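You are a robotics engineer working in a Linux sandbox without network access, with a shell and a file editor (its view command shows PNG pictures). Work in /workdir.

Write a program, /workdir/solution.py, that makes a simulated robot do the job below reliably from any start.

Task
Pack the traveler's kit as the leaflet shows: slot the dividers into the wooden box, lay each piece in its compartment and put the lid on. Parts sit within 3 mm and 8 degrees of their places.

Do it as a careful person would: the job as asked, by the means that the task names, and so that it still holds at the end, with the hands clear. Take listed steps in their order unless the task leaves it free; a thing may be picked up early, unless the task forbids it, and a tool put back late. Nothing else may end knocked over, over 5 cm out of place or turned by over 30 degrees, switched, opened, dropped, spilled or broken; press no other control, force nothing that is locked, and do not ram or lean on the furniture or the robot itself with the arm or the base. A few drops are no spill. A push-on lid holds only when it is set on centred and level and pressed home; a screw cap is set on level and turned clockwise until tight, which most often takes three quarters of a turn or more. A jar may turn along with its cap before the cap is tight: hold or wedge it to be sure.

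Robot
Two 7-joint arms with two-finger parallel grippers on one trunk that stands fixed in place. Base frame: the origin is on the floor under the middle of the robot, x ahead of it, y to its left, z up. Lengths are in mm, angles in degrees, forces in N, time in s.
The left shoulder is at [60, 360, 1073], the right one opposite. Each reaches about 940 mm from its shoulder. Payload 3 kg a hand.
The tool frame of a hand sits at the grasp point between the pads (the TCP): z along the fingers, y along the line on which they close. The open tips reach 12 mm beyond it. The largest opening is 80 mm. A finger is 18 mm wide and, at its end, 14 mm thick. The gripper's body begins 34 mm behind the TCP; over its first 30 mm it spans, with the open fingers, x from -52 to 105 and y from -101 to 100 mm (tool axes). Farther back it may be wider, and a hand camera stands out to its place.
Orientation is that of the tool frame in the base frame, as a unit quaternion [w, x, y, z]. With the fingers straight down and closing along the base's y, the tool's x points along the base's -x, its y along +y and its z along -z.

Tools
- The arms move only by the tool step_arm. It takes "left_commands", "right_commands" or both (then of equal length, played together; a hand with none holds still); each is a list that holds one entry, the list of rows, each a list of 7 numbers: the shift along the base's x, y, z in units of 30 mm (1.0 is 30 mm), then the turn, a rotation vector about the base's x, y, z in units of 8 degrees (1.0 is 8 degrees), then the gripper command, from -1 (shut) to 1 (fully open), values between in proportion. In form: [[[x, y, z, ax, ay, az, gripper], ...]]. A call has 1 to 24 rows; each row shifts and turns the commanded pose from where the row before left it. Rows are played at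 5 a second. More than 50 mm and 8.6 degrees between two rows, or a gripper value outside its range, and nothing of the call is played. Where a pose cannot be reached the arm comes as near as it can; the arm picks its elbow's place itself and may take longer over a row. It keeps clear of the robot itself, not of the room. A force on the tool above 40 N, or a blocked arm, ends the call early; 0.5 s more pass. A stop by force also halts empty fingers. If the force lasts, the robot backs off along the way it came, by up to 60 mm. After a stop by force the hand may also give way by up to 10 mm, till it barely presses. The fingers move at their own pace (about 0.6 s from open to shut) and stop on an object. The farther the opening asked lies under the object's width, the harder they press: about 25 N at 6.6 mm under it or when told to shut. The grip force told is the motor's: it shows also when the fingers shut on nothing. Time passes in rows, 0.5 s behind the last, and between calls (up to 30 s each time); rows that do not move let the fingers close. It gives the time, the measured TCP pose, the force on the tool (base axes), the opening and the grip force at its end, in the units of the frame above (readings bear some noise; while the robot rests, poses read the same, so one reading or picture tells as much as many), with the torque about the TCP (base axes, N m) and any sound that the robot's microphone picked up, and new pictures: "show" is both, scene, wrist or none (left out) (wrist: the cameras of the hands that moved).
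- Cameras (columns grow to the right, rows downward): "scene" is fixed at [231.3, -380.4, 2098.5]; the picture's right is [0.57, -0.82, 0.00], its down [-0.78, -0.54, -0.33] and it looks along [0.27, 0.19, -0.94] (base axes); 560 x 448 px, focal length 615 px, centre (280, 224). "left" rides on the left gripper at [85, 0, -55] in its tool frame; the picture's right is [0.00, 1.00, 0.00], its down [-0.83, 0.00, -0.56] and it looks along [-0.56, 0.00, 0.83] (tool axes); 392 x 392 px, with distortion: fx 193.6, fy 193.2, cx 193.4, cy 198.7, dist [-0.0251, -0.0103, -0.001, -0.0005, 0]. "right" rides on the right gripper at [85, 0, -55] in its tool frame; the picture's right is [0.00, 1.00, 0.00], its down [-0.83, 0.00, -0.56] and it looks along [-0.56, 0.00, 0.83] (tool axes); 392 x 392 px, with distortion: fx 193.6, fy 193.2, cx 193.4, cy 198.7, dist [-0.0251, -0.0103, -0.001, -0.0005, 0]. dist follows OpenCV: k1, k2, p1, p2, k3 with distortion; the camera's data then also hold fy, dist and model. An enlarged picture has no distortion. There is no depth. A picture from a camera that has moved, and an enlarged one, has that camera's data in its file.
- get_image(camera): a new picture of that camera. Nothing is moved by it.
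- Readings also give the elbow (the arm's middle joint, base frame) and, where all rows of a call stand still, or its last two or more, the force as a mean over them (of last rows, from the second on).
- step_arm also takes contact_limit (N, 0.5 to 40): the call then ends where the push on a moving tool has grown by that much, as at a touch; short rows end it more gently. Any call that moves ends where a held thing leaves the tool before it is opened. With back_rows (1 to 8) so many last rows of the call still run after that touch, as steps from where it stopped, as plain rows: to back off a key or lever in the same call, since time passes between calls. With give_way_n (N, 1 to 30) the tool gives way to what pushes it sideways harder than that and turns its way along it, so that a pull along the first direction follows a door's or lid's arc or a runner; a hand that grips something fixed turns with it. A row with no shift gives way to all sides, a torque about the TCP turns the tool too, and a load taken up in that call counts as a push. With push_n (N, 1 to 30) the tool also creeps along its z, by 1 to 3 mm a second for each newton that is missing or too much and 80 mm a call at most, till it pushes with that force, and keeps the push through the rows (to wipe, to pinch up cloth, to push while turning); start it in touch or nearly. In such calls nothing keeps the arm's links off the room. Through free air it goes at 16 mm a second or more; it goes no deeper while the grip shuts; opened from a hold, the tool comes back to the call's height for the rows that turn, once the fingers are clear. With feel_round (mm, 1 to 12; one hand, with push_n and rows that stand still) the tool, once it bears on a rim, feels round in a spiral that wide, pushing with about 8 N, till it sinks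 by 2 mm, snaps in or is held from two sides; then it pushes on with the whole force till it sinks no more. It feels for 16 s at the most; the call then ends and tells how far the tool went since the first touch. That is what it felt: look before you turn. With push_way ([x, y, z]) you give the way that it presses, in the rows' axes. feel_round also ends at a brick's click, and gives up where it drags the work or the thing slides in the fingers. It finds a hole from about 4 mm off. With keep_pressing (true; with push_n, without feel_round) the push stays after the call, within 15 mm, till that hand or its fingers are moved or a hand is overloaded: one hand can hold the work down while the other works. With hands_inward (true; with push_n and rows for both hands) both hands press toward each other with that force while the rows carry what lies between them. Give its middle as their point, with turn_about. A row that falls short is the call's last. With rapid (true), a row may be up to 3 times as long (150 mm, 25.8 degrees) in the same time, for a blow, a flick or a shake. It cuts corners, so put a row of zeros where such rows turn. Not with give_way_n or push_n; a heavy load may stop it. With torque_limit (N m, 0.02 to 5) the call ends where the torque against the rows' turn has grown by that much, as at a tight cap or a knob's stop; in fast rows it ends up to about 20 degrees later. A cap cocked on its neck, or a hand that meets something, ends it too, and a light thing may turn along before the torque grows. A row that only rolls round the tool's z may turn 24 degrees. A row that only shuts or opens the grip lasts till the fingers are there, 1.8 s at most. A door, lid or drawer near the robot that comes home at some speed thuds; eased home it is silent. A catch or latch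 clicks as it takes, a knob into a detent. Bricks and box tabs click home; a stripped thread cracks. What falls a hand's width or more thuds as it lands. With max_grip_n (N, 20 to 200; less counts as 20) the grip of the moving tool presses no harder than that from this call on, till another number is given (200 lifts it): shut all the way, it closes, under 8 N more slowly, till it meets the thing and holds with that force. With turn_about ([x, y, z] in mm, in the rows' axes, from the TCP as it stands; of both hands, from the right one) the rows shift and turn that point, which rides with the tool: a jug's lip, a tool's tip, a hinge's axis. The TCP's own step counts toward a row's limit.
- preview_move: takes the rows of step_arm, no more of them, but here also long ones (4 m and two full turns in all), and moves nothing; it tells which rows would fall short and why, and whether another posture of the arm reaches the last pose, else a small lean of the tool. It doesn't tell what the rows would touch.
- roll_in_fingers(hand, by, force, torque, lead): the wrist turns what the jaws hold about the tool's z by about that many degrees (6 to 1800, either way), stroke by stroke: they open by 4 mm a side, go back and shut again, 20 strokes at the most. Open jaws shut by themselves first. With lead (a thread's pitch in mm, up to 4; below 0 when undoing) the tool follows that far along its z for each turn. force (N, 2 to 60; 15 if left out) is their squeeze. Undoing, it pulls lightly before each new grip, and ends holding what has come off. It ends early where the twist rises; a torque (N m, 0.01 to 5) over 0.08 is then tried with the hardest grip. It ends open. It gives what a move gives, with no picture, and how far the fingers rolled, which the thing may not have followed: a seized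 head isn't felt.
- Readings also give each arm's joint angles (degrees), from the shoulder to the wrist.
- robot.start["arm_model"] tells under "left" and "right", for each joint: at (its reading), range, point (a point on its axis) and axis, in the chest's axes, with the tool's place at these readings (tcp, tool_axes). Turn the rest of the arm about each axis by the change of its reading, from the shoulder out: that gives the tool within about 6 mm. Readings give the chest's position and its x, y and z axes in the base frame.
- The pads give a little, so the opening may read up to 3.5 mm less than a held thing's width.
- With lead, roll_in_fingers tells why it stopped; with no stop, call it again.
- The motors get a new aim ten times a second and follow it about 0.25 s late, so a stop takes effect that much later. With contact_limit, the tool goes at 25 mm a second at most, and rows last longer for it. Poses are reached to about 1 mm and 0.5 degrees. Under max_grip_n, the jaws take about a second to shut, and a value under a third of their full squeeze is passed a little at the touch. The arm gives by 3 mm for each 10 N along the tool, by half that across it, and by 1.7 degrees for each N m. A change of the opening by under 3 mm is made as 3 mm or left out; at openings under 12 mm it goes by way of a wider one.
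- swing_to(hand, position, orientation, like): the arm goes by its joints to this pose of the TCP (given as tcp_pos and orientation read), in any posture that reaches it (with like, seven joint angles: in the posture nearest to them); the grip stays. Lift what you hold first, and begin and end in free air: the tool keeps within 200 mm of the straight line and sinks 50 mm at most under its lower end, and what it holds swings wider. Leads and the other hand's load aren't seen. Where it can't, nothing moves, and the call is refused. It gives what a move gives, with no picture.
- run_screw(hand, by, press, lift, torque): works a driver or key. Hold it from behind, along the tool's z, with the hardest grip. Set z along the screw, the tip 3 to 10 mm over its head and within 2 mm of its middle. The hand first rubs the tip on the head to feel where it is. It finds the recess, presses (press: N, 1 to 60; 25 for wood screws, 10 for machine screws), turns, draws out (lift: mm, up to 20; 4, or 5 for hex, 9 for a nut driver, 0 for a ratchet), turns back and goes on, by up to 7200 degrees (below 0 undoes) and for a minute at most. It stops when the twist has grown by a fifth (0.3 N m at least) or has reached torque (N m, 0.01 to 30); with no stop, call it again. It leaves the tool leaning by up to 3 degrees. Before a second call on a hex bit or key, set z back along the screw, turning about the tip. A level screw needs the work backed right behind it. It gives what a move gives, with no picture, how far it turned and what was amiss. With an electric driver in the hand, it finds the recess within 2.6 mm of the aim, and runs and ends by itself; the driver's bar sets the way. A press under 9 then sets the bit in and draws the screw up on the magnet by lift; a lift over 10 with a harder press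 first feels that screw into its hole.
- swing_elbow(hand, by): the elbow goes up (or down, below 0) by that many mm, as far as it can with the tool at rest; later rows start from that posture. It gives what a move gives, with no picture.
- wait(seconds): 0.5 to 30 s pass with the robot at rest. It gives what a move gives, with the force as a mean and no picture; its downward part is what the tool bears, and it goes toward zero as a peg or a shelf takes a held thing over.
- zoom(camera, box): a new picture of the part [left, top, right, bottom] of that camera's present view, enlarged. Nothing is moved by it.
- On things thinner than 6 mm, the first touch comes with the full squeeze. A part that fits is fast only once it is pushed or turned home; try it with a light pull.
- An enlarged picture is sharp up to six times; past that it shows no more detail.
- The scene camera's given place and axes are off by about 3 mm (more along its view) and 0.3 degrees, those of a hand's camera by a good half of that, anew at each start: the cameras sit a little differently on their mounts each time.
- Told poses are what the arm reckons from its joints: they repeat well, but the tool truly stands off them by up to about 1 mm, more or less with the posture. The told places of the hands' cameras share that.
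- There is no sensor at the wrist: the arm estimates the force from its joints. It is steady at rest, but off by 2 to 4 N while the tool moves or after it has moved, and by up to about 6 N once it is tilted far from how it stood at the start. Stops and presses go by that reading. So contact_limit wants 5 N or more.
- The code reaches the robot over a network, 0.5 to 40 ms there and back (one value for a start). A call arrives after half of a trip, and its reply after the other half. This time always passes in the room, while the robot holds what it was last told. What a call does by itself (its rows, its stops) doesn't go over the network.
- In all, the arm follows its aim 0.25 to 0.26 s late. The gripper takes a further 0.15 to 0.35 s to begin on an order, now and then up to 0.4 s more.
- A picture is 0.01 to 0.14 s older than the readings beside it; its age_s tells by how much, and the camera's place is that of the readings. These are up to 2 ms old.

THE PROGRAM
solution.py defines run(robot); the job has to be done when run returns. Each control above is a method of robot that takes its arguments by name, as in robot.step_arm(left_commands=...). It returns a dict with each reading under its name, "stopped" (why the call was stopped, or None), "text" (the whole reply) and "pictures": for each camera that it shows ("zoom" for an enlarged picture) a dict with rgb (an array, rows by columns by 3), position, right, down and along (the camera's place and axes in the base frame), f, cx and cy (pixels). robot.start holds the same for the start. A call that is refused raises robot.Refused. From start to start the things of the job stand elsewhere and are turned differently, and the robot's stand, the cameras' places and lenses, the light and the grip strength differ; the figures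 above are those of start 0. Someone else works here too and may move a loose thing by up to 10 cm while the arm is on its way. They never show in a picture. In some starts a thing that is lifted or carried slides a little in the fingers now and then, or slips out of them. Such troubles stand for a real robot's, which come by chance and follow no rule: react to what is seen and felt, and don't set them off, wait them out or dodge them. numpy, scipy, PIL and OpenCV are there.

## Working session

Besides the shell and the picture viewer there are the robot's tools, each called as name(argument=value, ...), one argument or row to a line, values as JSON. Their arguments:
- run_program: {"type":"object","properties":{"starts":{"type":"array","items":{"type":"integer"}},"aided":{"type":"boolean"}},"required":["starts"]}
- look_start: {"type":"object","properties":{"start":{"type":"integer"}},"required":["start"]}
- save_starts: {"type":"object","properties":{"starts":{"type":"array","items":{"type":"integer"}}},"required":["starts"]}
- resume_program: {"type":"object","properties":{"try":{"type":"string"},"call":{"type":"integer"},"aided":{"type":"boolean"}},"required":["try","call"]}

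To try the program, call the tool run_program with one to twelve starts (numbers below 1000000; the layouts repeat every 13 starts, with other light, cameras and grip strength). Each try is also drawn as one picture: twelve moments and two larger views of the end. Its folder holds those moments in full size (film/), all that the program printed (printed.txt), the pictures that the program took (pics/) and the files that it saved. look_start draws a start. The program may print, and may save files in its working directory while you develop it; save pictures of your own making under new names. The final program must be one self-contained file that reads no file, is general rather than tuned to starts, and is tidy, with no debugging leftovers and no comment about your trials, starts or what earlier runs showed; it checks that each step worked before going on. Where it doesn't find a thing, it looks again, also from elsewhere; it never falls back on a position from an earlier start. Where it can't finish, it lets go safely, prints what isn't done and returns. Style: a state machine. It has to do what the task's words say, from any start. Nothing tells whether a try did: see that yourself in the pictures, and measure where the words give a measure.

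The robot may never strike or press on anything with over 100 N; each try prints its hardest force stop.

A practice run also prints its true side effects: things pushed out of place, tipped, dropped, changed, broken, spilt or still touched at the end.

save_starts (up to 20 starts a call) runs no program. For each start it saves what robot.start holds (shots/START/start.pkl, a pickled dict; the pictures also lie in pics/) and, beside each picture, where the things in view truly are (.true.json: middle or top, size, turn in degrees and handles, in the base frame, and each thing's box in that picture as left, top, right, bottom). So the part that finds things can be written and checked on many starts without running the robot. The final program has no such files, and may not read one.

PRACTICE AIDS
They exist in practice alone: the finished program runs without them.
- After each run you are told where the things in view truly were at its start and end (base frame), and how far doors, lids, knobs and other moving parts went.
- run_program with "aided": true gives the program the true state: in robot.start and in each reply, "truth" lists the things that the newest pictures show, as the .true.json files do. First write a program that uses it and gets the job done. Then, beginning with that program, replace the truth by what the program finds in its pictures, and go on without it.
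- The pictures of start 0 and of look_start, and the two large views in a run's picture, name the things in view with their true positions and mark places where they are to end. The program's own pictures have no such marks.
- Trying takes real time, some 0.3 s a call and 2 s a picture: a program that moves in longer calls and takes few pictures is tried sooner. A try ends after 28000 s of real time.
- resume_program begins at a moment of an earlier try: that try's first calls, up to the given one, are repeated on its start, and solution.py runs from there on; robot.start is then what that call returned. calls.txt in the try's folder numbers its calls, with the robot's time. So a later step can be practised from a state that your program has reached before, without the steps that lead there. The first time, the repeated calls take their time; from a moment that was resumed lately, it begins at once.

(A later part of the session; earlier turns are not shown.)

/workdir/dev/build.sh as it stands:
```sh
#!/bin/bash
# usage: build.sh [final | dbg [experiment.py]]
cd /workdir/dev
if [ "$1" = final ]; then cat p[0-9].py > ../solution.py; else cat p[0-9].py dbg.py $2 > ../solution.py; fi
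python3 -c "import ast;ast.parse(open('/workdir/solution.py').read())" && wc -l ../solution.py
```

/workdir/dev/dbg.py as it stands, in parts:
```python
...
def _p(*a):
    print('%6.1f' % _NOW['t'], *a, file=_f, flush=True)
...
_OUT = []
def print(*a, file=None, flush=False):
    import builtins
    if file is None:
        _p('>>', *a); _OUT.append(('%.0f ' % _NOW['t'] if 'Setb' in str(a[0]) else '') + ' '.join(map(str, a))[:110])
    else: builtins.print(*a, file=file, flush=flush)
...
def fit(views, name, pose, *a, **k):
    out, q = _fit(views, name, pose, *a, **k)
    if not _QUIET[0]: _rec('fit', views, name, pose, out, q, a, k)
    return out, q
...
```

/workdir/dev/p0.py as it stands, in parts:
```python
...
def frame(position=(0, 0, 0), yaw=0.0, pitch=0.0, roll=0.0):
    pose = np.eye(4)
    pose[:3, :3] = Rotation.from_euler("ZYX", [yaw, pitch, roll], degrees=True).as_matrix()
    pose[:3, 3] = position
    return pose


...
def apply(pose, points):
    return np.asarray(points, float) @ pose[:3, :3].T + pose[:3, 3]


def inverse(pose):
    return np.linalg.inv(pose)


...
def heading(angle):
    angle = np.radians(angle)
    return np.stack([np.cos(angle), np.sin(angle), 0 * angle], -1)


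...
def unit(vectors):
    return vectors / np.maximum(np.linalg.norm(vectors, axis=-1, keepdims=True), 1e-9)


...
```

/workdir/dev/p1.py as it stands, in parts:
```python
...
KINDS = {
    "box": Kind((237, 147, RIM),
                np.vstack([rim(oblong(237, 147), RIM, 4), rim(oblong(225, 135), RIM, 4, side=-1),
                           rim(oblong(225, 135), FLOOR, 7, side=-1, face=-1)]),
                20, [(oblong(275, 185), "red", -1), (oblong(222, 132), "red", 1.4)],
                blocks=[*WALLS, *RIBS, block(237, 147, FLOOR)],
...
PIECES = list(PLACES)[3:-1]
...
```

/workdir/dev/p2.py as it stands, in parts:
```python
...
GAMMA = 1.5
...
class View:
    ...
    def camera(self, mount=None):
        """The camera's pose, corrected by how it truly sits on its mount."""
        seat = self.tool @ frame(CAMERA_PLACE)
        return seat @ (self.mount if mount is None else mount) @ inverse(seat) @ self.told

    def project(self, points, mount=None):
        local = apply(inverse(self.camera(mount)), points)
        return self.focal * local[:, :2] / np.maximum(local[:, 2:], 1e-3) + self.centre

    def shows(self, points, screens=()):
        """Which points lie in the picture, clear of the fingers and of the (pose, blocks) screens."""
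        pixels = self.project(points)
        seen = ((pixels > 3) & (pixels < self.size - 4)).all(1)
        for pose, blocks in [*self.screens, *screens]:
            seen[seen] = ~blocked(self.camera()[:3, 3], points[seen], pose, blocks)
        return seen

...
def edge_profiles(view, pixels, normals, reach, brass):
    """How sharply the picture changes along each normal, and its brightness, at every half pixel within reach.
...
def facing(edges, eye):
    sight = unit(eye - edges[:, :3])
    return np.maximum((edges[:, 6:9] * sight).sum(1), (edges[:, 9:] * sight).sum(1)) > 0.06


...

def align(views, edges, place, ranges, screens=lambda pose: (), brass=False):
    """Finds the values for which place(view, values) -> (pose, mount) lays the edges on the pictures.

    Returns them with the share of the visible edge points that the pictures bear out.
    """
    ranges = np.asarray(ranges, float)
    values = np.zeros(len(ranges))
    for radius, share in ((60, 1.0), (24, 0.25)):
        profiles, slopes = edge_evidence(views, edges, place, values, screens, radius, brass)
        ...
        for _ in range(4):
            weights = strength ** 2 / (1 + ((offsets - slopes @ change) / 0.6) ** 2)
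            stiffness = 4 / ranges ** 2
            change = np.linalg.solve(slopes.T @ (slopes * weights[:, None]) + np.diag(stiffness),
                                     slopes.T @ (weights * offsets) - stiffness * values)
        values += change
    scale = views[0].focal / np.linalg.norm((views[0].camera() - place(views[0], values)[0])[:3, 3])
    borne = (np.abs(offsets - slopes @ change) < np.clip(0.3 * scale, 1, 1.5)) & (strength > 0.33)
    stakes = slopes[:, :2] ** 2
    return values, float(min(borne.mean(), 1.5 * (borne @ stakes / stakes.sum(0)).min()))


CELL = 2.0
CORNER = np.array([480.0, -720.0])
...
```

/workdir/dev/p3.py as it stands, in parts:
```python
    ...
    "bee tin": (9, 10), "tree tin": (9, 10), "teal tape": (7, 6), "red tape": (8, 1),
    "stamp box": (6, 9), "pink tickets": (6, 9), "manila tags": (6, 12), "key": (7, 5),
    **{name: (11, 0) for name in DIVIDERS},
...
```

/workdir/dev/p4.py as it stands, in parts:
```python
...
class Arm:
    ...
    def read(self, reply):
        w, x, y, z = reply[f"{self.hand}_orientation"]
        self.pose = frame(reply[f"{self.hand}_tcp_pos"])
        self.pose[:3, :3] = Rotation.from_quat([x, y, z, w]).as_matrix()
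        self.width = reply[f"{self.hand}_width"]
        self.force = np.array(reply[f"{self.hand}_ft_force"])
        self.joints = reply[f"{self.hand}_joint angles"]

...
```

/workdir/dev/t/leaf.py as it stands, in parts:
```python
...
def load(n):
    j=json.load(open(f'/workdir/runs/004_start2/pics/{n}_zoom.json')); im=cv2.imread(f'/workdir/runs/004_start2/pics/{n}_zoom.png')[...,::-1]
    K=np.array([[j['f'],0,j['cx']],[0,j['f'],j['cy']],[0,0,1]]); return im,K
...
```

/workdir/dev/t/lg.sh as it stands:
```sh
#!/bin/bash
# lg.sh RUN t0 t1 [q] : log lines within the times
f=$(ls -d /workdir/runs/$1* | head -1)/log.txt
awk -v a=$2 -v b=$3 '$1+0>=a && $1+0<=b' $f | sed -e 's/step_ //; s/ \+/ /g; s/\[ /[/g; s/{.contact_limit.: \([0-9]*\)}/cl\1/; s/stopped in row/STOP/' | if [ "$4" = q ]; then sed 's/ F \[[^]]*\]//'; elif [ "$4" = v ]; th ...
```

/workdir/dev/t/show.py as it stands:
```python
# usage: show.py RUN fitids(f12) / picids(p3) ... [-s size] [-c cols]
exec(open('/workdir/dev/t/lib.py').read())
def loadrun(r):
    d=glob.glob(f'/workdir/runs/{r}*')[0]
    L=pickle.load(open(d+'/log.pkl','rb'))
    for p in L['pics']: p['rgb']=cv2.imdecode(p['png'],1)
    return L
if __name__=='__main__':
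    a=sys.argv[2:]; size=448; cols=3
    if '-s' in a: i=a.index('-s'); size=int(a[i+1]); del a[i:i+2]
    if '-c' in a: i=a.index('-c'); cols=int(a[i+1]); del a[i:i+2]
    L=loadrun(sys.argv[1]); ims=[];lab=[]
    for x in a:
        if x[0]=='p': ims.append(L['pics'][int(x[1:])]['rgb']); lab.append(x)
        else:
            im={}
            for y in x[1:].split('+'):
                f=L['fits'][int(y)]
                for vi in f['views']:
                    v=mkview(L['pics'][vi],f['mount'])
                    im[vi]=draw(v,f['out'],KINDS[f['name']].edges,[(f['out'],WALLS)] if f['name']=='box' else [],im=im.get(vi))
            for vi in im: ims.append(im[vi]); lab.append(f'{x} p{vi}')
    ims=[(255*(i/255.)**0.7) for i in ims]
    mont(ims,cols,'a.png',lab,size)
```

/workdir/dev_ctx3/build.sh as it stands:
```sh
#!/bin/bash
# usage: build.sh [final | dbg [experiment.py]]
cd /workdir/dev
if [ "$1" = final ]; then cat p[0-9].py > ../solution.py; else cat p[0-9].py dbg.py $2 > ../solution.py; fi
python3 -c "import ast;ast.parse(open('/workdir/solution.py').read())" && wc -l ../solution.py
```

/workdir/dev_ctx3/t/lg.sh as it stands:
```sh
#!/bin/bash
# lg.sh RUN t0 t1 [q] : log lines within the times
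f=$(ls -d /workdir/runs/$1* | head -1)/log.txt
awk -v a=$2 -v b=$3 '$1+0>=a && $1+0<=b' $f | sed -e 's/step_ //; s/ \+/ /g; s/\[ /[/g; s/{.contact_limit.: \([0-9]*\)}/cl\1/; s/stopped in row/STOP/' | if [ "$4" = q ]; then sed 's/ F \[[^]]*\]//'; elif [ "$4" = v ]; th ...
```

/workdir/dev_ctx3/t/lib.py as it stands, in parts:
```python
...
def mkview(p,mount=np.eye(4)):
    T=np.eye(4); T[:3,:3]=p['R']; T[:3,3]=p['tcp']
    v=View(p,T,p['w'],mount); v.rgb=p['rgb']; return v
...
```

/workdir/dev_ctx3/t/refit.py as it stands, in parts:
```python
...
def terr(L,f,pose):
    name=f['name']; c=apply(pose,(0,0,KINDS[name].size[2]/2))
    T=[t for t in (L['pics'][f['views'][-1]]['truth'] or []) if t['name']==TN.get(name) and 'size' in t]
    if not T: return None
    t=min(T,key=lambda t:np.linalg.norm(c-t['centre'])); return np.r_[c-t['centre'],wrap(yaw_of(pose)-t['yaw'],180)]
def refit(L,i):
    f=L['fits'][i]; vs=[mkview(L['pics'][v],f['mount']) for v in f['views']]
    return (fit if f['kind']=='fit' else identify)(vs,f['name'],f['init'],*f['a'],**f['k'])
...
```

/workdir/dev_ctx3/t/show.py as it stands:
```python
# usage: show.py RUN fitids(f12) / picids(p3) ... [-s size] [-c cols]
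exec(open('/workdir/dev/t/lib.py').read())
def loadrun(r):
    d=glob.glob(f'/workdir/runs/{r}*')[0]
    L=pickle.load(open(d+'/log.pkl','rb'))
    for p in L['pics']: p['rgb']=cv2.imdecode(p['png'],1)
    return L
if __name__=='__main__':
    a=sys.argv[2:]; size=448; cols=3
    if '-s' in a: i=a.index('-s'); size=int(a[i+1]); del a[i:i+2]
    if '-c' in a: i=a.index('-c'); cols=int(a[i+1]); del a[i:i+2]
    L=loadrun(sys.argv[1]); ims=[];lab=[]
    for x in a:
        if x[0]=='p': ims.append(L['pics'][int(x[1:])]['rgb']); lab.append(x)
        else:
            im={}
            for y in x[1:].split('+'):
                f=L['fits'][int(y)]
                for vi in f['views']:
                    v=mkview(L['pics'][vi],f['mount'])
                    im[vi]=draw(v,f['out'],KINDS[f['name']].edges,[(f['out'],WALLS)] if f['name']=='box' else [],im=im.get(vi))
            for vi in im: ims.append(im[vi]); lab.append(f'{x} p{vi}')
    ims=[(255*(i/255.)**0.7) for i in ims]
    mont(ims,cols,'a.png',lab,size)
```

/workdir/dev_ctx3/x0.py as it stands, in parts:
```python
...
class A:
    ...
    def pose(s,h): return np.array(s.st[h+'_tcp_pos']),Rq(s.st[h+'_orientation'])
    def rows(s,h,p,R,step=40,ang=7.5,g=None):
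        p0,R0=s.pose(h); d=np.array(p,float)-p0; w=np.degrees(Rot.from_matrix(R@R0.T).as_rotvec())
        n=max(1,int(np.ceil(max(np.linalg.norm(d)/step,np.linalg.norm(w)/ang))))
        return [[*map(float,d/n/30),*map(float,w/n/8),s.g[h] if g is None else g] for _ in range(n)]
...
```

```bash
cd /workdir && W=170 dev/t/lg.sh 020_start10 615 662 | grep -v -E "^ *[0-9.]+ #[0-9]+ (swing|r n)"; echo; W=170 dev/t/lg.sh 020_start11 628 700 | grep -v -E "swing| r n"
```

```text
 616.1 #493 l n8 [784.5, 99.6, 889.8] yaw -21.0 lean 0.2 w 80.0 F [2.0, 0.5, 0.1] 
 618.0 #494 l n7 [784.0, 99.4, 890.2] yaw 20.0 lean 0.3 w 80.0 F [-0.2, 0.0, 0.1] 
 621.4 #497 l n8 [784.4, 99.5, 890.2] yaw 69.0 lean 0.3 w 80.0 F [0.8, 1.3, 1.1] 
 623.3 #498 l n7 [784.5, 99.5, 890.0] yaw 110.4 lean 0.2 w 80.0 F [0.1, 1.4, 1.7] 
 624.0 fit120 lid v[112] q0.94 [828.4 84.6 737.5] 90.9/0.0 moved [0.7 -2.2 -2.5] 0.3 err [2.4 0.6 -13. ] 179.9 tilt 0
 624.0 fit121 lid v[113] q0.89 [826.6 86.1 737.3] 91.0/0.0 moved [2.2 -0.4 -2.7] 0.4 err [0.6 2.1 -13.2] -180.0 tilt 0
 624.0 fit122 lid v[114] q0.97 [825.3 84.4 737.2] 91.0/0.0 moved [0.5 1. -2.8] 0.3 err [-0.7 0.4 -13.3] 180.0 tilt 0
 624.0 cal [0.34 -1.23 -2.73] [0.07 0.03 0.01] 0.93 err [0.8 0.5 -10.5] 180.0 tilt 0
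 624.0 STATE plan_packing lid
 624.0 STATE fetch lid
 627.3 #501 l n11 [790.5, 95.6, 889.5] yaw 46.2 lean 3.7 w 40.0 F [-0.1, -0.1, 1.0] 
 631.2 #503 l n14 [793.4, 93.1, 890.2] yaw -17.1 lean 6.7 w 40.0 F [0.9, -0.6, 0.1] 
 632.4 #504 l n13 [792.5, 94.0, 889.6] yaw -26.7 lean 7.5 w 40.0 F [0.0, -0.6, -0.9] 
 634.9 #505 l n10 [797.2, 90.8, 890.2] yaw -84.3 lean 8.1 w 40.0 F [-0.5, 0.3, 2.1] 
 635.6 #506 l n1 [813.0, 90.5, 890.6] yaw -84.3 lean 8.0 w 40.0 F [-1.1, 0.9, -0.4] 
 636.5 #507 l n2 [812.1, 90.7, 829.5] yaw -84.1 lean 8.1 w 40.0 F [0.8, 0.7, 0.6] 
 636.5 fit123 lid v[115] q0.98 [826.8 84.5 740. ] 90.9/0.0 moved [0. 0. 0.] -0.1 err [0.8 0.5 -10.5] 179.9 tilt 0
 637.7 #509 l n3 [812.5, 91.0, 788.1] yaw -84.1 lean 8.1 w 37.0 F [1.0, 1.5, 0.8] 
 639.2 #510 l n6 [813.1, 90.3, 784.2] yaw -84.1 lean 8.1 w 37.0 F [0.7, 0.6, 1.1] cl10 STOP 5 (left hand): the force on the tool changed by as much as was asked; the comm
 640.5 #511 l n5 [813.3, 90.0, 784.0] yaw -84.1 lean 8.2 w 37.1 F [0.4, 1.4, 2.4] cl10 STOP 4 (left hand): the force on the tool changed by as much as was asked; the comm
 640.5 SETBACK the fingers met something on their way down to the lid
 640.5 >> Setback: the fingers met something on their way down to the lid.
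 640.5 STATE recover lid
 641.2 #512 l n1 [812.9, 90.7, 784.2] yaw -84.1 lean 8.0 w 37.1 F [0.5, 1.6, 1.8] 
 642.9 #513 l n6 [812.3, 90.9, 829.6] yaw -84.1 lean 7.9 w 37.0 F [0.2, 0.3, 1.4] 
 642.9 STATE survey lid
 644.5 #514 l n7 [811.0, 92.0, 982.2] yaw -84.1 lean 7.8 w 37.0 F [0.8, 0.5, 0.7] 
 645.3 #515 l n1 [808.0, 91.7, 983.4] yaw -84.1 lean 7.9 w 37.0 F [0.6, 0.1, 1.3] 
 647.5 #516 l n8 [617.9, 260.9, 982.7] yaw -41.9 lean 3.7 w 37.0 F [1.2, 0.3, 0.5] 
 650.6 #518 l n8 [429.8, 430.0, 1049.9] yaw -0.0 lean 0.2 w 37.0 F [0.5, -0.1, -0.5] 
 662.0 fit124 box v[116, 117, 118] q0.96 [709.7 -160.8 739.9] 85.7/0.0 moved [-0.7 -1.7 -0.1] -1.3 err [-0.3 0.2 -0.1] 179.7 tilt 0
 662.0 fit125 lid v[116, 117, 118] q0.96 [826. 84. 740.] 90.7/0.0 moved [2. -2. 0.] 0.7 err [0. -0. -10.5] 179.7 tilt 0
 662.0 fit126 divider rest v[116, 117, 118] q0.77 [644.9 105.2 740. ] 82.0/0.0 moved [3.3 -0.3 0. ] 1.0 
 662.0 fit127 key rest v[116, 117, 118] q0.80 [592.1 -99.7 740. ] 102.8/0.0 moved [0.3 -0.1 0. ] -2.2 
 662.0 STATE choose lid
 662.0 STATE plan_packing lid

 628.3 #501 l n10 [799.3, 129.6, 889.3] yaw -61.6 lean 7.4 w 39.9 F [0.4, -1.5, 2.3] 
 629.2 #502 l n2 [799.0, 129.7, 831.2] yaw -61.4 lean 7.4 w 39.9 F [0.6, 1.0, 1.5] 
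 629.2 fit119 lid v[111] q0.96 [809.9 125.3 740. ] 84.6/0.0 moved [-0.4 0. 0. ] 0.0 err [-0.1 -1.7 -10.5] -179.4 tilt 0
 630.4 #504 l n3 [799.0, 128.9, 788.1] yaw -61.4 lean 7.3 w 36.9 F [1.1, -0.3, 1.5] 
 632.1 #505 l n6 [798.9, 128.8, 770.6] yaw -61.4 lean 7.3 w 36.9 F [1.7, 0.0, 0.6] cl10 
 633.3 #506 l n1 [798.9, 128.8, 770.7] yaw -61.4 lean 7.2 w 21.3 F [2.0, 0.0, 1.4] 
 634.6 #507 l n4 [798.7, 129.0, 785.2] yaw -61.4 lean 7.3 w 21.3 F [1.2, -0.5, 0.4] 
 634.6 STATE fit_lid lid
 635.9 #508 l n4 [799.2, 128.5, 840.2] yaw -61.4 lean 7.3 w 21.3 F [1.4, -0.2, 0.4] 
 638.0 #509 l n8 [735.1, 22.5, 839.2] yaw -82.4 lean 13.2 w 21.3 F [1.0, 0.0, 1.4] 
 643.4 #511 l n8 [680.2, -86.8, 840.5] yaw 123.3 lean 7.1 w 21.0 F [0.5, 1.0, -0.6] 
 645.8 held120 lid v[112] q0.19 [673.6 -81.3 807.6] -87.0/3.4 moved [-0.7 0. -1.6] 3.6 err [-5.6 5. -10.9] 156.0 tilt 14
 645.8 slip xyz [-2.8 -1. 0.8] pitch 3.8
 645.8 SETBACK the lid is not seen in the fingers
 645.8 >> Setback: the lid is not seen in the fingers.
 645.8 STATE recover lid
 647.0 #514 l n3 [680.6, -86.9, 840.0] yaw 123.5 lean 7.1 w 21.3 F [-0.1, -0.4, -0.2] 
 647.7 #515 l n1 [680.6, -86.9, 840.1] yaw 123.5 lean 7.1 w 21.3 F [-0.2, -0.4, -0.1] 
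 647.7 STATE put_back lid
 650.1 #516 l n9 [718.7, -16.7, 840.1] yaw -179.8 lean 7.2 w 21.0 F [0.5, -0.6, 0.7] 
 652.8 #517 l n11 [765.4, 67.1, 840.6] yaw -111.7 lean 7.4 w 21.0 F [0.0, 0.0, 0.1] 
 656.0 #519 l n8 [798.8, 128.3, 839.7] yaw -61.7 lean 7.1 w 21.0 F [0.5, -0.7, -1.9] 
 658.1 #521 l n3 [799.0, 128.9, 790.8] yaw -61.7 lean 7.1 w 21.0 F [1.9, 0.1, 1.0] 
 660.0 #522 l n7 [799.8, 129.2, 774.1] yaw -61.2 lean 7.0 w 21.0 F [1.6, 0.0, 5.3] cl8 
 662.0 #523 l n3 [799.5, 129.1, 774.0] yaw -61.2 lean 7.1 w 38.1 F [1.2, -1.2, 1.3] 
 662.0 STATE survey lid
 664.3 #524 l n9 [798.6, 129.0, 1050.8] yaw -61.2 lean 6.9 w 38.1 F [1.6, -0.5, 0.8] 
 666.6 #525 l n9 [598.7, 292.1, 1050.0] yaw -28.1 lean 3.0 w 38.1 F [2.1, -0.3, 0.6] 
 668.5 #526 l n7 [429.8, 429.6, 1049.4] yaw -0.0 lean 0.4 w 38.1 F [1.4, -1.1, 0.2] 
 680.9 fit121 box v[113, 114, 115] q0.88 [712.1 -254.2 740.8] 95.8/0.0 moved [3.4 -2.6 0.8] -3.2 err [-0.9 -0.2 0.8] -0.2 tilt 0
 680.9 fit122 lid v[113, 114, 115] q0.86 [801.5 126.2 740. ] 108.7/0.0 moved [1. -4. 0.] 0.7 err [-0.5 -0.8 -10.5] 179.7 tilt 0
 680.9 fit123 divider rest v[113, 114, 115] q0.64 [599.8 119.7 740. ] 90.8/0.0 moved [3.7 2.2 0. ] 0.8 
 680.9 fit124 key rest v[113, 114, 115] q0.84 [614.1 -173.1 740. ] 96.0/0.0 moved [1.1 1.8 0. ] -1.5 
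 680.9 STATE choose lid
 680.9 STATE slide_box lid
 691.2 fit125 box v[116] q0.78 [712.5 -254.2 739.9] 95.8/0.0 moved [-0.1 -0.4 -0.1] -0.0 err [-0.5 -0.2 -0.1] -0.2 tilt 0
 695.3 fit126 box v[117] q0.79 [713.8 -253.7 740.5] 95.9/0.0 moved [0.3 -1.4 0.5] 0.1 err [0.8 0.3 0.5] -0.1 tilt 0
```

```bash
cd /workdir && W=150 dev/t/lg.sh 020_start11 620 646 q | grep '#'; W=150 dev/t/lg.sh 020_start11 30 100 | grep -E "STATE|fit.* box|cl8| n2[0-4] |w 5|key" | head -40; python3 dev/t/show.py 020_start12 f82 -s 500 -c 1
```

```text
 621.7 #497 l n11 [798.0, 129.8, 890.4] yaw 43.0 lean 6.3 w 39.9 q [24, 59, -16, 55, 20, 72, 52, 251] 
 622.9 #498 swing l n0 [797.8, 130.4, 889.2] yaw 43.1 lean 6.2 w 39.9 q [16, 58, 0, 55, 5, 71, 57, 274] 
 624.9 #499 l n14 [798.5, 129.5, 889.5] yaw 6.3 lean 9.5 w 39.9 q [15, 74, 4, 24, 0, 91, 23, 268] 
 625.8 #500 l n14 [796.3, 130.7, 890.2] yaw 1.6 lean 9.9 w 39.9 q [15, 72, 4, 27, -1, 90, 19, 268] 
 628.3 #501 l n10 [799.3, 129.6, 889.3] yaw -61.6 lean 7.4 w 39.9 q [15, 56, 7, 59, -14, 68, -37, 272] 
 629.2 #502 l n2 [799.0, 129.7, 831.2] yaw -61.4 lean 7.4 w 39.9 q [15, 61, 7, 58, -15, 63, -36, 269] 
 630.4 #504 l n3 [799.0, 128.9, 788.1] yaw -61.4 lean 7.3 w 36.9 q [15, 66, 6, 56, -15, 60, -36, 267] 
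 632.1 #505 l n6 [798.9, 128.8, 770.6] yaw -61.4 lean 7.3 w 36.9 q [15, 68, 6, 55, -15, 60, -36, 266] cl10 
 633.3 #506 l n1 [798.9, 128.8, 770.7] yaw -61.4 lean 7.2 w 21.3 q [15, 68, 6, 55, -15, 60, -36, 266] 
 634.6 #507 l n4 [798.7, 129.0, 785.2] yaw -61.4 lean 7.3 w 21.3 q [15, 66, 6, 56, -15, 60, -36, 266] 
 635.9 #508 l n4 [799.2, 128.5, 840.2] yaw -61.4 lean 7.3 w 21.3 q [15, 60, 7, 58, -15, 64, -36, 269] 
 638.0 #509 l n8 [735.1, 22.5, 839.2] yaw -82.4 lean 13.2 w 21.3 q [23, 66, 11, 46, -17, 80, -50, 218] 
 641.3 #510 swing l n0 [744.3, 20.0, 840.7] yaw 143.8 lean 16.9 w 21.0 q [-21, 80, 72, 81, -82, 58, -158, 401] 
 643.4 #511 l n8 [680.2, -86.8, 840.5] yaw 123.3 lean 7.1 w 21.0 q [-5, 82, 74, 68, -73, 73, -177, 308] 
 645.8 #512 swing l n0 [680.2, -87.7, 840.3] yaw 123.5 lean 7.1 w 21.3 q [24, 55, 16, 72, -9, 51, -198, 218] 
 30.7 #22 swing r n0 [797.6, -151.6, 889.8] yaw 55.7 lean 0.1 w 80.1 F [0.2, 0.3, 1.2] 
 35.8 fit1 box v[3] q0.86 [800. -151.1 741.2] 43.5/0.0 moved [2.4 -1.2 1.2] 0.0 err [0. 1.9 1.2] 0.5 tilt 0
 35.8 fit2 box v[4] q0.84 [797.8 -153.4 741.1] 43.5/0.0 moved [-0.7 -1.3 1.1] -0.0 err [-2.2 -0.4 1.1] 0.5 tilt 0
 35.8 fit3 box v[5] q0.85 [799.9 -156. 741.3] 43.5/0.0 moved [-1. -4.6 1.3] 0.0 err [-0.1 -3. 1.3] 0.5 tilt 0
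 35.8 fit7 stamp box v[0, 1, 2] q0.71 [649.9 -358.5 740. ] 68.0/0.0 moved [-0.5 -0.2 0. ] 0.5 err [-1.1 -1.5 -0.1] 0.0 tilt 0
 35.8 fit12 key rest v[0, 1, 2] q0.80 [629.7 -161.3 740. ] 89.6/0.0 moved [2.7 0.3 0. ] -0.4 
 48.9 STATE choose 
 48.9 STATE slide_box 
 55.2 fit15 box v[7] q0.81 [800. -153.2 740.4] 43.5/0.0 moved [0.1 0.2 0.4] -0.0 err [-0. -0.2 0.4] 0.5 tilt 0
 58.7 fit16 box v[8] q0.85 [800.3 -153.2 739.6] 43.3/0.0 moved [0.3 -0.2 -0.4] -0.2 err [0.3 -0.2 -0.4] 0.3 tilt 0
 62.4 #39 r n15 [819.7, -231.9, 780.7] yaw 43.5 lean 0.2 w 24.3 F [-0.6, -1.1, 1.1] cl8 
 63.5 #40 r n1 [819.7, -231.9, 780.9] yaw 43.5 lean 0.1 w 5.7 F [0.0, -0.9, 1.4] 
 68.8 #41 r n24 [826.2, -201.2, 781.1] yaw 73.2 lean 0.3 w 5.7 F [-0.6, -1.2, -0.7] 
 72.1 #42 r n14 [829.5, -185.7, 781.1] yaw 88.5 lean 0.3 w 5.7 F [0.8, -1.1, 1.0] 
 78.4 fit17 box v[9] q0.89 [760.4 -144. 740.3] 88.5/0.0 moved [-0.5 -0.4 0.3] -0.1 err [0.4 0. 0.3] 0.5 tilt 0
 78.4 STATE choose 
 81.0 STATE plan_packing long divider
 81.0 STATE fetch long divider
 90.1 STATE level long divider
```

View /workdir/view/a.png

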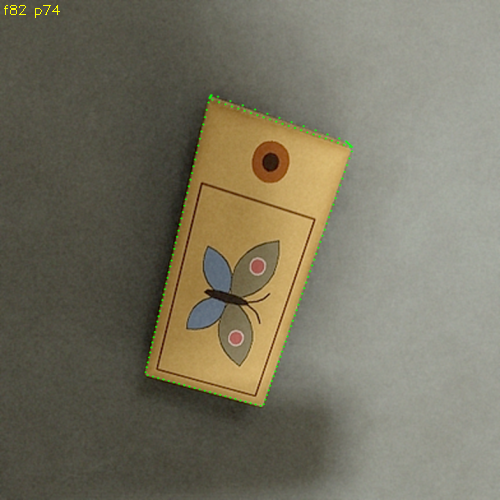

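```bash
cd /workdir && grep -E "(ident|fit|held)[0-9]+ stamp" runs/020_start5/log.txt | sed 's/ \+/ /g' | cut -c1-150; cat dev/t/qs.py; cat dev/t/refit.py; cat dev/t/show.py
```

```text
 34.0 fit7 stamp box v[0, 1, 2] q0.45 [ 867.8 -479.5 740. ] 154.9/0.0 moved [-4.1 -0. 0. ] -2.6 err [ 0.8 -0.5 -0.1] 0.9 tilt 0
 375.2 ident70 stamp box v[62] q0.95 [ 866.8 -479.6 740. ] 154.1/0.0 moved [0.9 0.4 0. ] -0.8 err [-0.2 -0.6 -0.1] 0.1 tilt 0
 382.1 fit71 stamp box v[63] q0.93 [ 867.1 -479.9 740. ] 154.0/0.0 moved [-0.4 0.1 0. ] -0.1 err [ 0.1 -0.9 -0.1] 0.0 tilt 0
 402.4 ident72 stamp box v[64] q0.33 [ 836.1 -464.2 740. ] 179.5/0.0 moved [-5.8 3.8 0. ] 1.0 err [ 0.1 1.8 -0.1] 49.5 tilt 0
 418.1 fit77 stamp box v[65, 66, 67] q0.47 [ 836.7 -466.7 740. ] 128.9/0.0 moved [-3.7 -0.5 0. ] 1.4 err [ 0.7 -0.7 -0.1] -1.1 tilt 0
 428.2 ident81 stamp box v[68] q0.94 [ 836.3 -466.4 740. ] 129.9/0.0 moved [0.5 0.1 0. ] 1.0 err [ 0.3 -0.4 -0.1] -0.1 tilt 0
 433.9 fit82 stamp box v[69] q0.35 [ 842.9 -467. 740. ] 129.6/0.0 moved [-4.7 -4.6 0. ] -0.3 err [-25.1 -1. -0.1] -0.4 tilt 0
 451.8 fit87 stamp box v[70, 71, 72] q0.48 [ 905.1 -465.7 740. ] 129.1/0.0 moved [-6.1 -1.8 0. ] 1.6 err [ 0.1 0.3 -0.1] -0.9 tilt 0
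 461.4 ident91 stamp box v[73] q0.96 [ 905.3 -465.8 740. ] 130.0/0.0 moved [-0.2 -0.1 0. ] 0.9 err [ 0.3 0.2 -0.1] 0.0 tilt 0
 474.4 fit92 stamp box v[74] q0.97 [ 905.3 -466.3 740. ] 129.9/0.0 moved [-0.4 0.4 0. ] -0.1 err [ 0.3 -0.3 -0.1] -0.1 tilt 0
 501.2 ident93 stamp box v[75] q0.32 [ 830.3 -458.7 740. ] 106.8/0.0 moved [ 1.5 -0.9 0. ] 3.7 err [ 1.3 0.3 -0.1] -21.2 tilt 0
 516.3 fit98 stamp box v[76, 77, 78] q0.45 [ 829.9 -459.3 740. ] 127.5/0.0 moved [-5. -1.1 0. ] -0.0 err [ 0.9 -0.3 -0.1] -0.5 tilt 0
 525.1 ident102 stamp box v[79] q0.96 [ 830. -459. 740.] 127.8/0.0 moved [ 0.2 -0.2 0. ] 0.4 err [ 1. 0. -0.1] -0.2 tilt 0
 530.8 fit103 stamp box v[80] q1.00 [ 829.9 -458.9 740. ] 127.8/0.0 moved [0.1 0.1 0. ] 0.0 err [ 0.9 0.1 -0.1] -0.2 tilt 0
 535.6 held104 stamp box v[81] q0.92 [ 831. -460.2 738.6] 127.9/0.7 moved [-1.7 -0.6 -1.4] 0.1 err [ 1.9 -2.2 -1.5] -0.1 tilt 0
 547.5 held105 stamp box v[82] q0.97 [ 717.5 -136.2 801. ] -92.7/1.9 moved [-0.1 1.2 -4.2] 0.1 err [ 0.5 1.6 -1.1] 0.3 tilt 1
 559.1 fit108 stamp box v[85] q0.92 [ 717.5 -139. 744.9] -92.6/0.0 moved [1.3 0.8 0. ] -0.0 err [ 0.5 0. -0.2] 0.4 tilt 0
 729.4 fit153 stamp box v[127] q0.97 [ 718.1 -139.4 744.6] -92.4/0.0 moved [1.2 0.7 0. ] -0.0 err [ 1.1 -0.4 -0.5] -0.4 tilt 0
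exec(open('/workdir/dev/t/refit.py').read().split("\nif __name__")[0])
from multiprocessing import Pool
def one(d):
    cv2.setNumThreads(1)
    L=loadrun(d.split('/')[-1]); o=[]; rng=np.random.default_rng(0)
    for i,f in enumerate(L['fits']):
        if f['kind'] in('fit','ident') and f['name'] in PIECES and len(f['views'])==1 and f['name']!='key':
            e=terr(L,f,f['out'])
            if e is None or np.abs(e[:3]).max()>3: continue
            v=mkview(L['pics'][f['views'][0]],f['mount']); sc=v.focal/np.linalg.norm(v.camera()[:3,3]-f['out'][:3,3])
            scr=f['k'].get('screens',()) if f['kind']=='fit' else f['a'][1]
            turn=4*bool(KINDS[f['name']].turn)
            p,q=fit([v],f['name'],f['out']@frame((2,-2,0),turn/2),5,turn,screens=scr)
            qw=fit([v],f['name'],f['out']@frame((*(heading(rng.uniform(0,360))[:2]*rng.uniform(12,25)),0),0),5,turn,screens=scr)[1]
            o.append((f['name'],sc,q,qw,np.linalg.norm((inverse(p)@f['out'])[:2,3]),d[-10:],i))
    return o
if __name__=='__main__':
    R=sum(Pool(8).map(one,sorted(glob.glob('/workdir/runs/'+sys.argv[1]))),[])
    for n in PIECES[:-1]:
        A=np.array([r[1:5] for r in R if r[0]==n]); s=n[:6]
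        for a,b in ((0,3.5),(3.5,4.5),(4.5,5.5),(5.5,20)):
            B=A[(A[:,0]>a)&(A[:,0]<=b)]
            s+=' | %2d %.2f/%.2f w%.2f'%(len(B),B[:,1].min(),np.median(B[:,1]),B[:,2].max()) if len(B) else ' |'+' '*19
        print(s,'dmax %.1f'%A[:,3].max())
    print([(r[0][:4],round(r[2],2),r[5],r[6]) for r in sorted(R,key=lambda r:r[2])[:8]])
exec(open('/workdir/dev/t/show.py').read().split("\nif __name__")[0])
TN['first short divider']=TN['second short divider']='short divider'
def terr(L,f,pose):
    name=f['name']; c=apply(pose,(0,0,KINDS[name].size[2]/2))
    T=[t for t in (L['pics'][f['views'][-1]]['truth'] or []) if t['name']==TN.get(name) and 'size' in t]
    if not T: return None
    t=min(T,key=lambda t:np.linalg.norm(c-t['centre'])); return np.r_[c-t['centre'],wrap(yaw_of(pose)-t['yaw'],180)]
def refit(L,i):
    f=L['fits'][i]; vs=[mkview(L['pics'][v],f['mount']) for v in f['views']]
    return (fit if f['kind']=='fit' else identify)(vs,f['name'],f['init'],*f['a'],**f['k'])
if __name__=='__main__':
    L=loadrun(sys.argv[1]); print({p['rgb'].shape for p in L['pics']})
    for i,f in enumerate(L['fits']):
        if len(sys.argv)>2 and str(i) not in sys.argv[2:]: continue
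        o,q=refit(L,i); a,b=terr(L,f,f['out']),terr(L,f,o)
        print(i,f['name'][:12],'q %.2f->%.2f'%(f['q'],q),'' if a is None else (a.round(1).tolist(),b.round(1).tolist()))
# usage: show.py RUN fitids(f12) / picids(p3) ... [-s size] [-c cols]
exec(open('/workdir/dev/t/lib.py').read())
def loadrun(r):
    d=glob.glob(f'/workdir/runs/{r}*')[0]
    L=pickle.load(open(d+'/log.pkl','rb'))
    for p in L['pics']: p['rgb']=cv2.imdecode(p['png'],1)
    return L
if __name__=='__main__':
    a=sys.argv[2:]; size=448; cols=3
    if '-s' in a: i=a.index('-s'); size=int(a[i+1]); del a[i:i+2]
    if '-c' in a: i=a.index('-c'); cols=int(a[i+1]); del a[i:i+2]
    L=loadrun(sys.argv[1]); ims=[];lab=[]
    for x in a:
        if x[0]=='p': ims.append(L['pics'][int(x[1:])]['rgb']); lab.append(x)
        else:
            im={}
            for y in x[1:].split('+'):
                f=L['fits'][int(y)]
                for vi in f['views']:
                    v=mkview(L['pics'][vi],f['mount'])
                    im[vi]=draw(v,f['out'],KINDS[f['name']].edges,[(f['out'],WALLS)] if f['name']=='box' else [],im=im.get(vi))
            for vi in im: ims.append(im[vi]); lab.append(f'{x} p{vi}')
    ims=[(255*(i/255.)**0.7) for i in ims]
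    mont(ims,cols,'a.png',lab,size)
```

```bash
cd /workdir && cat > dev/t/q7.py <<'E'
exec(open('/workdir/dev/t/refit.py').read().split("\nif __name__")[0])
L=loadrun('020_start12'); f=L['fits'][82]; v=mkview(L['pics'][f['views'][0]],f['mount']); pose=f['out']
E=KINDS['manila tags'].edges
P=apply(pose,E[:,:3]); keep=facing(E,apply(inverse(pose),v.camera()[:3,3]))&v.shows(P); E=E[keep]
px=v.project(P[keep]); n=unit(v.project(apply(pose,E[:,:3]+.1*E[:,3:6]))-px)[:,::-1]*[1,-1]
pr=edge_profiles(v,px,n,5,False)
for key in sorted({(*e[6:8].round(),round(e[2])) for e in E if abs(e[5])<.5}):
    m=np.array([(*e[6:8].round(),round(e[2]))==key for e in E]); print(key,m.sum(),pr[m,:,0].mean(0).round(2))
print(v.focal/np.linalg.norm(v.camera()[:3,3]-pose[:3,3]))
for r in (0,2): print(fit([v],'manila tags',pose,3,2,r)[1])
E
python3 dev/t/q7.py; OMP_NUM_THREADS=1 python3 dev/t/qs.py '020*'
```

```text
(np.float64(-1.0), np.float64(-0.0), 0) 11 [0.   0.   0.   0.   0.   0.   0.   0.   0.   0.06 0.13 0.2  0.25 0.25
 0.2  0.14 0.09 0.04 0.   0.   0.  ]
(np.float64(-1.0), np.float64(-0.0), 15) 23 [0.   0.   0.01 0.07 0.15 0.2  0.21 0.18 0.14 0.12 0.09 0.05 0.03 0.02
 0.02 0.01 0.   0.   0.   0.   0.01]
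(np.float64(0.0), np.float64(-1.0), 15) 46 [0.   0.   0.   0.   0.   0.11 0.25 0.41 0.55 0.62 0.55 0.36 0.16 0.02
 0.   0.   0.   0.   0.   0.   0.  ]
(np.float64(0.0), np.float64(1.0), 15) 46 [0.   0.   0.   0.   0.   0.   0.01 0.09 0.18 0.28 0.34 0.35 0.29 0.2
 0.1  0.02 0.   0.   0.   0.   0.  ]
(np.float64(1.0), np.float64(-0.0), 15) 23 [0.   0.   0.   0.   0.05 0.2  0.33 0.47 0.61 0.62 0.45 0.19 0.01 0.
 0.   0.   0.   0.   0.   0.02 0.22]
2.6597137036360508
0.33886208611329627
0.7985846550820566
bee ti |                    |  1 0.78/0.78 w0.15 | 36 0.74/0.83 w0.68 | 18 0.60/0.80 w0.63 dmax 0.0
tree t |                    |  2 0.74/0.77 w0.23 | 26 0.79/0.92 w0.70 | 10 0.59/0.70 w0.52 dmax 0.1
teal t |                    |  1 0.99/0.99 w0.08 |  9 0.92/0.98 w0.26 | 19 0.94/0.99 w0.48 dmax 0.0
stamp  |                    | 27 0.29/0.90 w0.74 | 13 0.75/0.97 w0.77 |                    dmax 2.0
pink t | 21 0.65/0.97 w0.69 | 12 0.92/0.99 w0.69 |                    |                    dmax 0.0
manila | 33 0.31/0.75 w0.78 | 10 0.94/0.97 w0.59 |                    |                    dmax 0.2
red ta |  2 0.97/0.97 w0.12 |  1 0.98/0.98 w0.16 |  8 0.91/0.97 w0.38 | 27 0.92/0.99 w0.60 dmax 0.0
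[('stam', 0.29, '020_start5', 72), ('mani', 0.31, '20_start12', 96), ('stam', 0.32, '020_start5', 93), ('mani', 0.33, '20_start12', 89), ('mani', 0.34, '20_start12', 82), ('mani', 0.36, '20_start12', 103), ('mani', 0.53, '20_start12', 118), ('mani', 0.54, '020_start7', 108)]
```

```bash
cd /workdir && cat > dev/t/dims5.py <<'E'
exec(open('/workdir/dev/t/refit.py').read().split("\nif __name__")[0])
name=sys.argv[1]; rows=[]
for d in sorted(glob.glob('/workdir/runs/0[12][089]*')):
    if not glob.glob(d+'/log.pkl') or '010' in d: continue
    L=loadrun(d.split('/')[-1])
    for i,f in enumerate(L['fits']):
        if f['name']!=name or f['kind']=='held' or len(f['views'])>1 or f['q']<.3: continue
        e=terr(L,f,f['out'])
        if e is None or np.abs(e[:3]).max()>3: continue
        v=mkview(L['pics'][f['views'][0]],f['mount']); pose=f['out']; E=KINDS[name].edges
        P=apply(pose,E[:,:3]); eye=apply(inverse(pose),v.camera()[:3,3]); keep=facing(E,eye)&v.shows(P); E=E[keep]; P=P[keep]
        px=v.project(P); n=unit(v.project(apply(pose,E[:,:3]+.1*E[:,3:6]))-px)[:,::-1]*[1,-1]
        out=((v.project(apply(pose,E[:,:3]+.1*E[:,6:9]))-px)*n).sum(1)/.1
        pr=edge_profiles(v,px,n,4,False); r=[]
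        for key in ((1,0),(-1,0),(0,1),(0,-1)):
            m=(np.abs(E[:,6:8]-key).sum(1)<.1)&(E[:,2]>13)&(np.abs(E[:,5])<.5)
            if m.sum()<8: r.append(np.nan); continue
            ch=(pr[m,:,2]*np.exp(GAMMA*(pr[m,:,1]-pr[m,:1,1]))).mean(0); pk=np.maximum(ch-.7*ch.max(),0)
            r.append(pk@np.linspace(-4,4,len(pk))/pk.sum()/out[m].mean())
        rows.append([r[0]+r[1],r[2]+r[3],f['q'],*eye,pose[2,3]])
R=np.array(rows); np.set_printoptions(precision=2,suppress=True,linewidth=150)
print(len(R),'dL',np.nanpercentile(R[:,0],[10,25,50,75,90]),'dW',np.nanpercentile(R[:,1],[10,25,50,75,90]))
if len(sys.argv)>2: print(R[np.argsort(R[:,3])][::2])
E
export OMP_NUM_THREADS=1; python3 dev/t/dims5.py 'manila tags' v & python3 dev/t/dims5.py 'pink tickets' > /tmp/a; python3 dev/t/dims5.py 'stamp box' >> /tmp/a; wait; cat /tmp/a
```

```text
77 dL [-0.45 -0.32 -0.2  -0.05  0.28] dW [-0.51 -0.36 -0.26 -0.2  -0.06]
[[  -0.49   -0.17    0.89 -137.68   20.49  195.67  740.  ]
 [  -0.08   -0.22    0.97  -86.34   -2.05  144.83  740.  ]
 [  -0.01   -0.01    0.95  -85.05   -0.18  145.37  740.  ]
 [  -0.46   -0.28    0.94  -83.01   -1.13  139.56  740.  ]
 [   0.69   -0.26    0.55  -47.68  -13.31  192.73  740.  ]
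 [   0.53   -0.3     0.36  -47.14  -13.41  194.03  740.  ]
 [   0.44   -0.36    0.33  -46.76  -13.33  194.02  740.  ]
 [   0.72   -0.09    0.83  -42.1    -1.56  167.83  740.  ]
 [  -0.64   -0.61    0.55  -40.92   96.45  189.62  745.15]
 [   0.07    0.42    0.89  -28.15  -29.13  198.56  740.  ]
 [  -0.14   -0.29    0.94  -24.43   85.73  192.08  745.19]
 [  -0.37    0.59    0.74  -20.63  -31.6   194.23  740.  ]
 [  -0.31   -0.35    0.96  -16.72  -36.87  193.38  745.39]
 [   0.13   -0.25    0.92  -15.64  -90.96  196.87  740.  ]
 [  -0.03   -0.21    0.99   -6.47   50.43  197.05  740.  ]
 [  -0.17   -0.51    0.98   -0.66  110.12  192.19  740.  ]
 [  -0.27   -0.34    0.71    2.86  -38.84  186.83  744.74]
 [  -0.14   -0.31    0.87    4.37  -37.61  187.46  745.03]
 [  -0.32   -0.37    0.71    6.75  -38.25  189.71  744.71]
 [  -0.63   -0.63    0.58    7.09  -39.04  187.98  744.95]
 [  -0.44   -0.45    0.5     7.24  -39.    188.08  744.95]
 [  -0.12   -0.23    0.91    8.17  -39.13  191.43  744.69]
 [  -0.22   -0.32    0.88   10.13  -39.67  191.34  744.8 ]
 [  -0.24   -0.34    0.92   11.46  -42.48  192.3   744.94]
 [  -0.16   -0.22    0.97   12.4   -42.27  192.52  744.63]
 [  -0.15   -0.25    0.89   12.7   -37.2   192.47  744.78]
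 [  -0.19   -0.22    0.97   12.93  -41.94  191.31  744.84]
 [  -0.25   -0.25    0.94   13.14  -42.15  191.83  744.92]
 [  -0.15   -0.33    0.85   14.67  -35.76  191.46  744.73]
 [  -0.04   -0.51    0.99   23.91   87.02  197.45  740.  ]
 [  -0.16   -0.29    1.     35.69  -10.05  193.03  740.  ]
 [   0.12   -0.12    1.     36.91   17.22  196.13  740.  ]
 [  -0.09   -0.4     0.96   66.07 -118.96  197.17  740.  ]
 [  -0.15   -0.04    0.97   82.38   -0.13  140.58  740.  ]
 [  -0.39   -0.06    0.99   84.43   -0.6   142.33  740.  ]
 [  -0.47   -0.2     1.     85.03   -1.11  141.92  740.  ]
 [  -0.37   -0.16    0.99   86.03   -0.32  144.04  740.  ]
 [  -0.24   -0.13    0.9   110.6    37.63  197.97  740.  ]
 [  -0.08   -1.13    0.86  131.4  -122.24  229.77  740.  ]]
52 dL [-0.43 -0.21 -0.04  0.07  0.24] dW [-1.05 -0.8  -0.36 -0.11  0.02]
78 dL [-0.3  -0.26 -0.2  -0.11 -0.07] dW [-0.3  -0.27 -0.19 -0.13 -0.08]
```

```bash
cd /workdir && cat > dev/t/qs2.py <<'E'
exec(open('/workdir/dev/t/refit.py').read().split("\nif __name__")[0])
import inspect as _i
src=open('/workdir/dev/p2.py').read(); a=src.index('def align('); b=src.index('CELL = 2.0')
code=src[a:b].replace("    stakes = slopes","    G['r']=(np.abs(offsets - slopes @ change),strength,slopes,scale)\n    stakes = slopes")
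G={}; exec(code)
from multiprocessing import Pool
def one(d):
    cv2.setNumThreads(1)
    L=loadrun(d.split('/')[-1]); o=[]; rng=np.random.default_rng(0)
    for i,f in enumerate(L['fits']):
        if f['kind'] in('fit','ident') and f['name'] in PIECES and len(f['views'])==1:
            e=terr(L,f,f['out'])
            if e is None or np.abs(e[:3]).max()>3 or (KINDS[f['name']].turn and abs(e[3])>4): continue
            v=mkview(L['pics'][f['views'][0]],f['mount'])
            scr=f['k'].get('screens',()) if f['kind']=='fit' else f['a'][1]
            turn=4*bool(KINDS[f['name']].turn)
            fit([v],f['name'],f['out']@frame((2,-2,0),turn/2),5,turn,screens=scr); a=G['r']
            fit([v],f['name'],f['out']@frame((*(heading(rng.uniform(0,360))[:2]*rng.uniform(10,40)),0),rng.uniform(-1,1)*turn*rng.choice([1,8])),5,turn,screens=scr)
            o.append((f['name'],a,G['r'],d[-10:],i))
    return o
R=sum(Pool(2).map(one,sorted(glob.glob('/workdir/runs/019*')+glob.glob('/workdir/runs/020*'))),[])
pickle.dump(R,open('/tmp/qs2.pkl','wb'))
E
OMP_NUM_THREADS=1 python3 dev/t/qs2.py; cat > dev/t/qs3.py <<'E'
import pickle,numpy as np
R=pickle.load(open('/tmp/qs2.pkl','rb'))
def Q(r,k,lo,hi,m,add=0):
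    res,st,sl,sc=r; b=(res<np.clip(k*sc,lo,hi))&(st>.33); s=sl[:,:2]**2
    return min(b.mean(),add+m*(b@s/s.sum(0)).min())
for P in [(.3,1,1.5,1.5),(.45,1.3,1.6,1.5),(.3,1,1.5,2),(.3,1,1.5,1.5,.25),(.3,1,1.5,9),(.45,1.3,1.6,2),(.5,1.5,1.5,1.5),(.5,1.5,1.5,1.2)]:
    s=str(P)
    A=np.array([Q(r[1],*P) for r in R]); B=np.array([Q(r[2],*P) for r in R])
    print(s.ljust(26),'right',np.sort(A)[[0,2,5,10,20]].round(2),'wrong p50/75/90/95/99',np.percentile(B,[50,75,90,95,99]).round(2),len(A))
E
python3 dev/t/qs3.py
```

```text
(0.3, 1, 1.5, 1.5)         right [0.31 0.34 0.53 0.59 0.65] wrong p50/75/90/95/99 [0.24 0.43 0.57 0.64 0.72] 462
(0.45, 1.3, 1.6, 1.5)      right [0.48 0.51 0.63 0.66 0.71] wrong p50/75/90/95/99 [0.29 0.49 0.63 0.69 0.77] 462
(0.3, 1, 1.5, 2)           right [0.41 0.45 0.54 0.59 0.66] wrong p50/75/90/95/99 [0.25 0.44 0.58 0.64 0.74] 462
(0.3, 1, 1.5, 1.5, 0.25)   right [0.53 0.55 0.58 0.6  0.66] wrong p50/75/90/95/99 [0.27 0.44 0.58 0.64 0.74] 462
(0.3, 1, 1.5, 9)           right [0.53 0.55 0.59 0.62 0.67] wrong p50/75/90/95/99 [0.27 0.44 0.58 0.64 0.74] 462
(0.45, 1.3, 1.6, 2)        right [0.63 0.63 0.66 0.7  0.73] wrong p50/75/90/95/99 [0.3  0.5  0.64 0.7  0.78] 462
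(0.5, 1.5, 1.5, 1.5)       right [0.59 0.6  0.64 0.66 0.71] wrong p50/75/90/95/99 [0.28 0.5  0.61 0.68 0.78] 462
(0.5, 1.5, 1.5, 1.2)       right [0.51 0.56 0.6  0.65 0.69] wrong p50/75/90/95/99 [0.26 0.48 0.59 0.65 0.76] 462
```

```bash
cd /workdir && cat > dev/x3.py <<'E'
def experiment(robot):
    def go(rows, **k):
        r = robot.step_arm(right_commands=[rows], **k)
        print(r['right_tcp_pos'], r['stopped'], [k for k in r if k not in robot.start]); _p(r['text'][:700]); _OUT.append(r['text'][:260])
    go([[1.5, 0, 0, 0, 0, 0, 1]] * 16)
    go([[0, 0, 0, 0, 0, 0, 1]] * 2)
    go([[-1, 0, 0, 0, 0, 0, 1]] * 3)
    go([[-1, 0, 0, 0, 0, 0, 1]] * 3)
E
dev/build.sh dbg x3.py
```

```text
1894 ../solution.py
```

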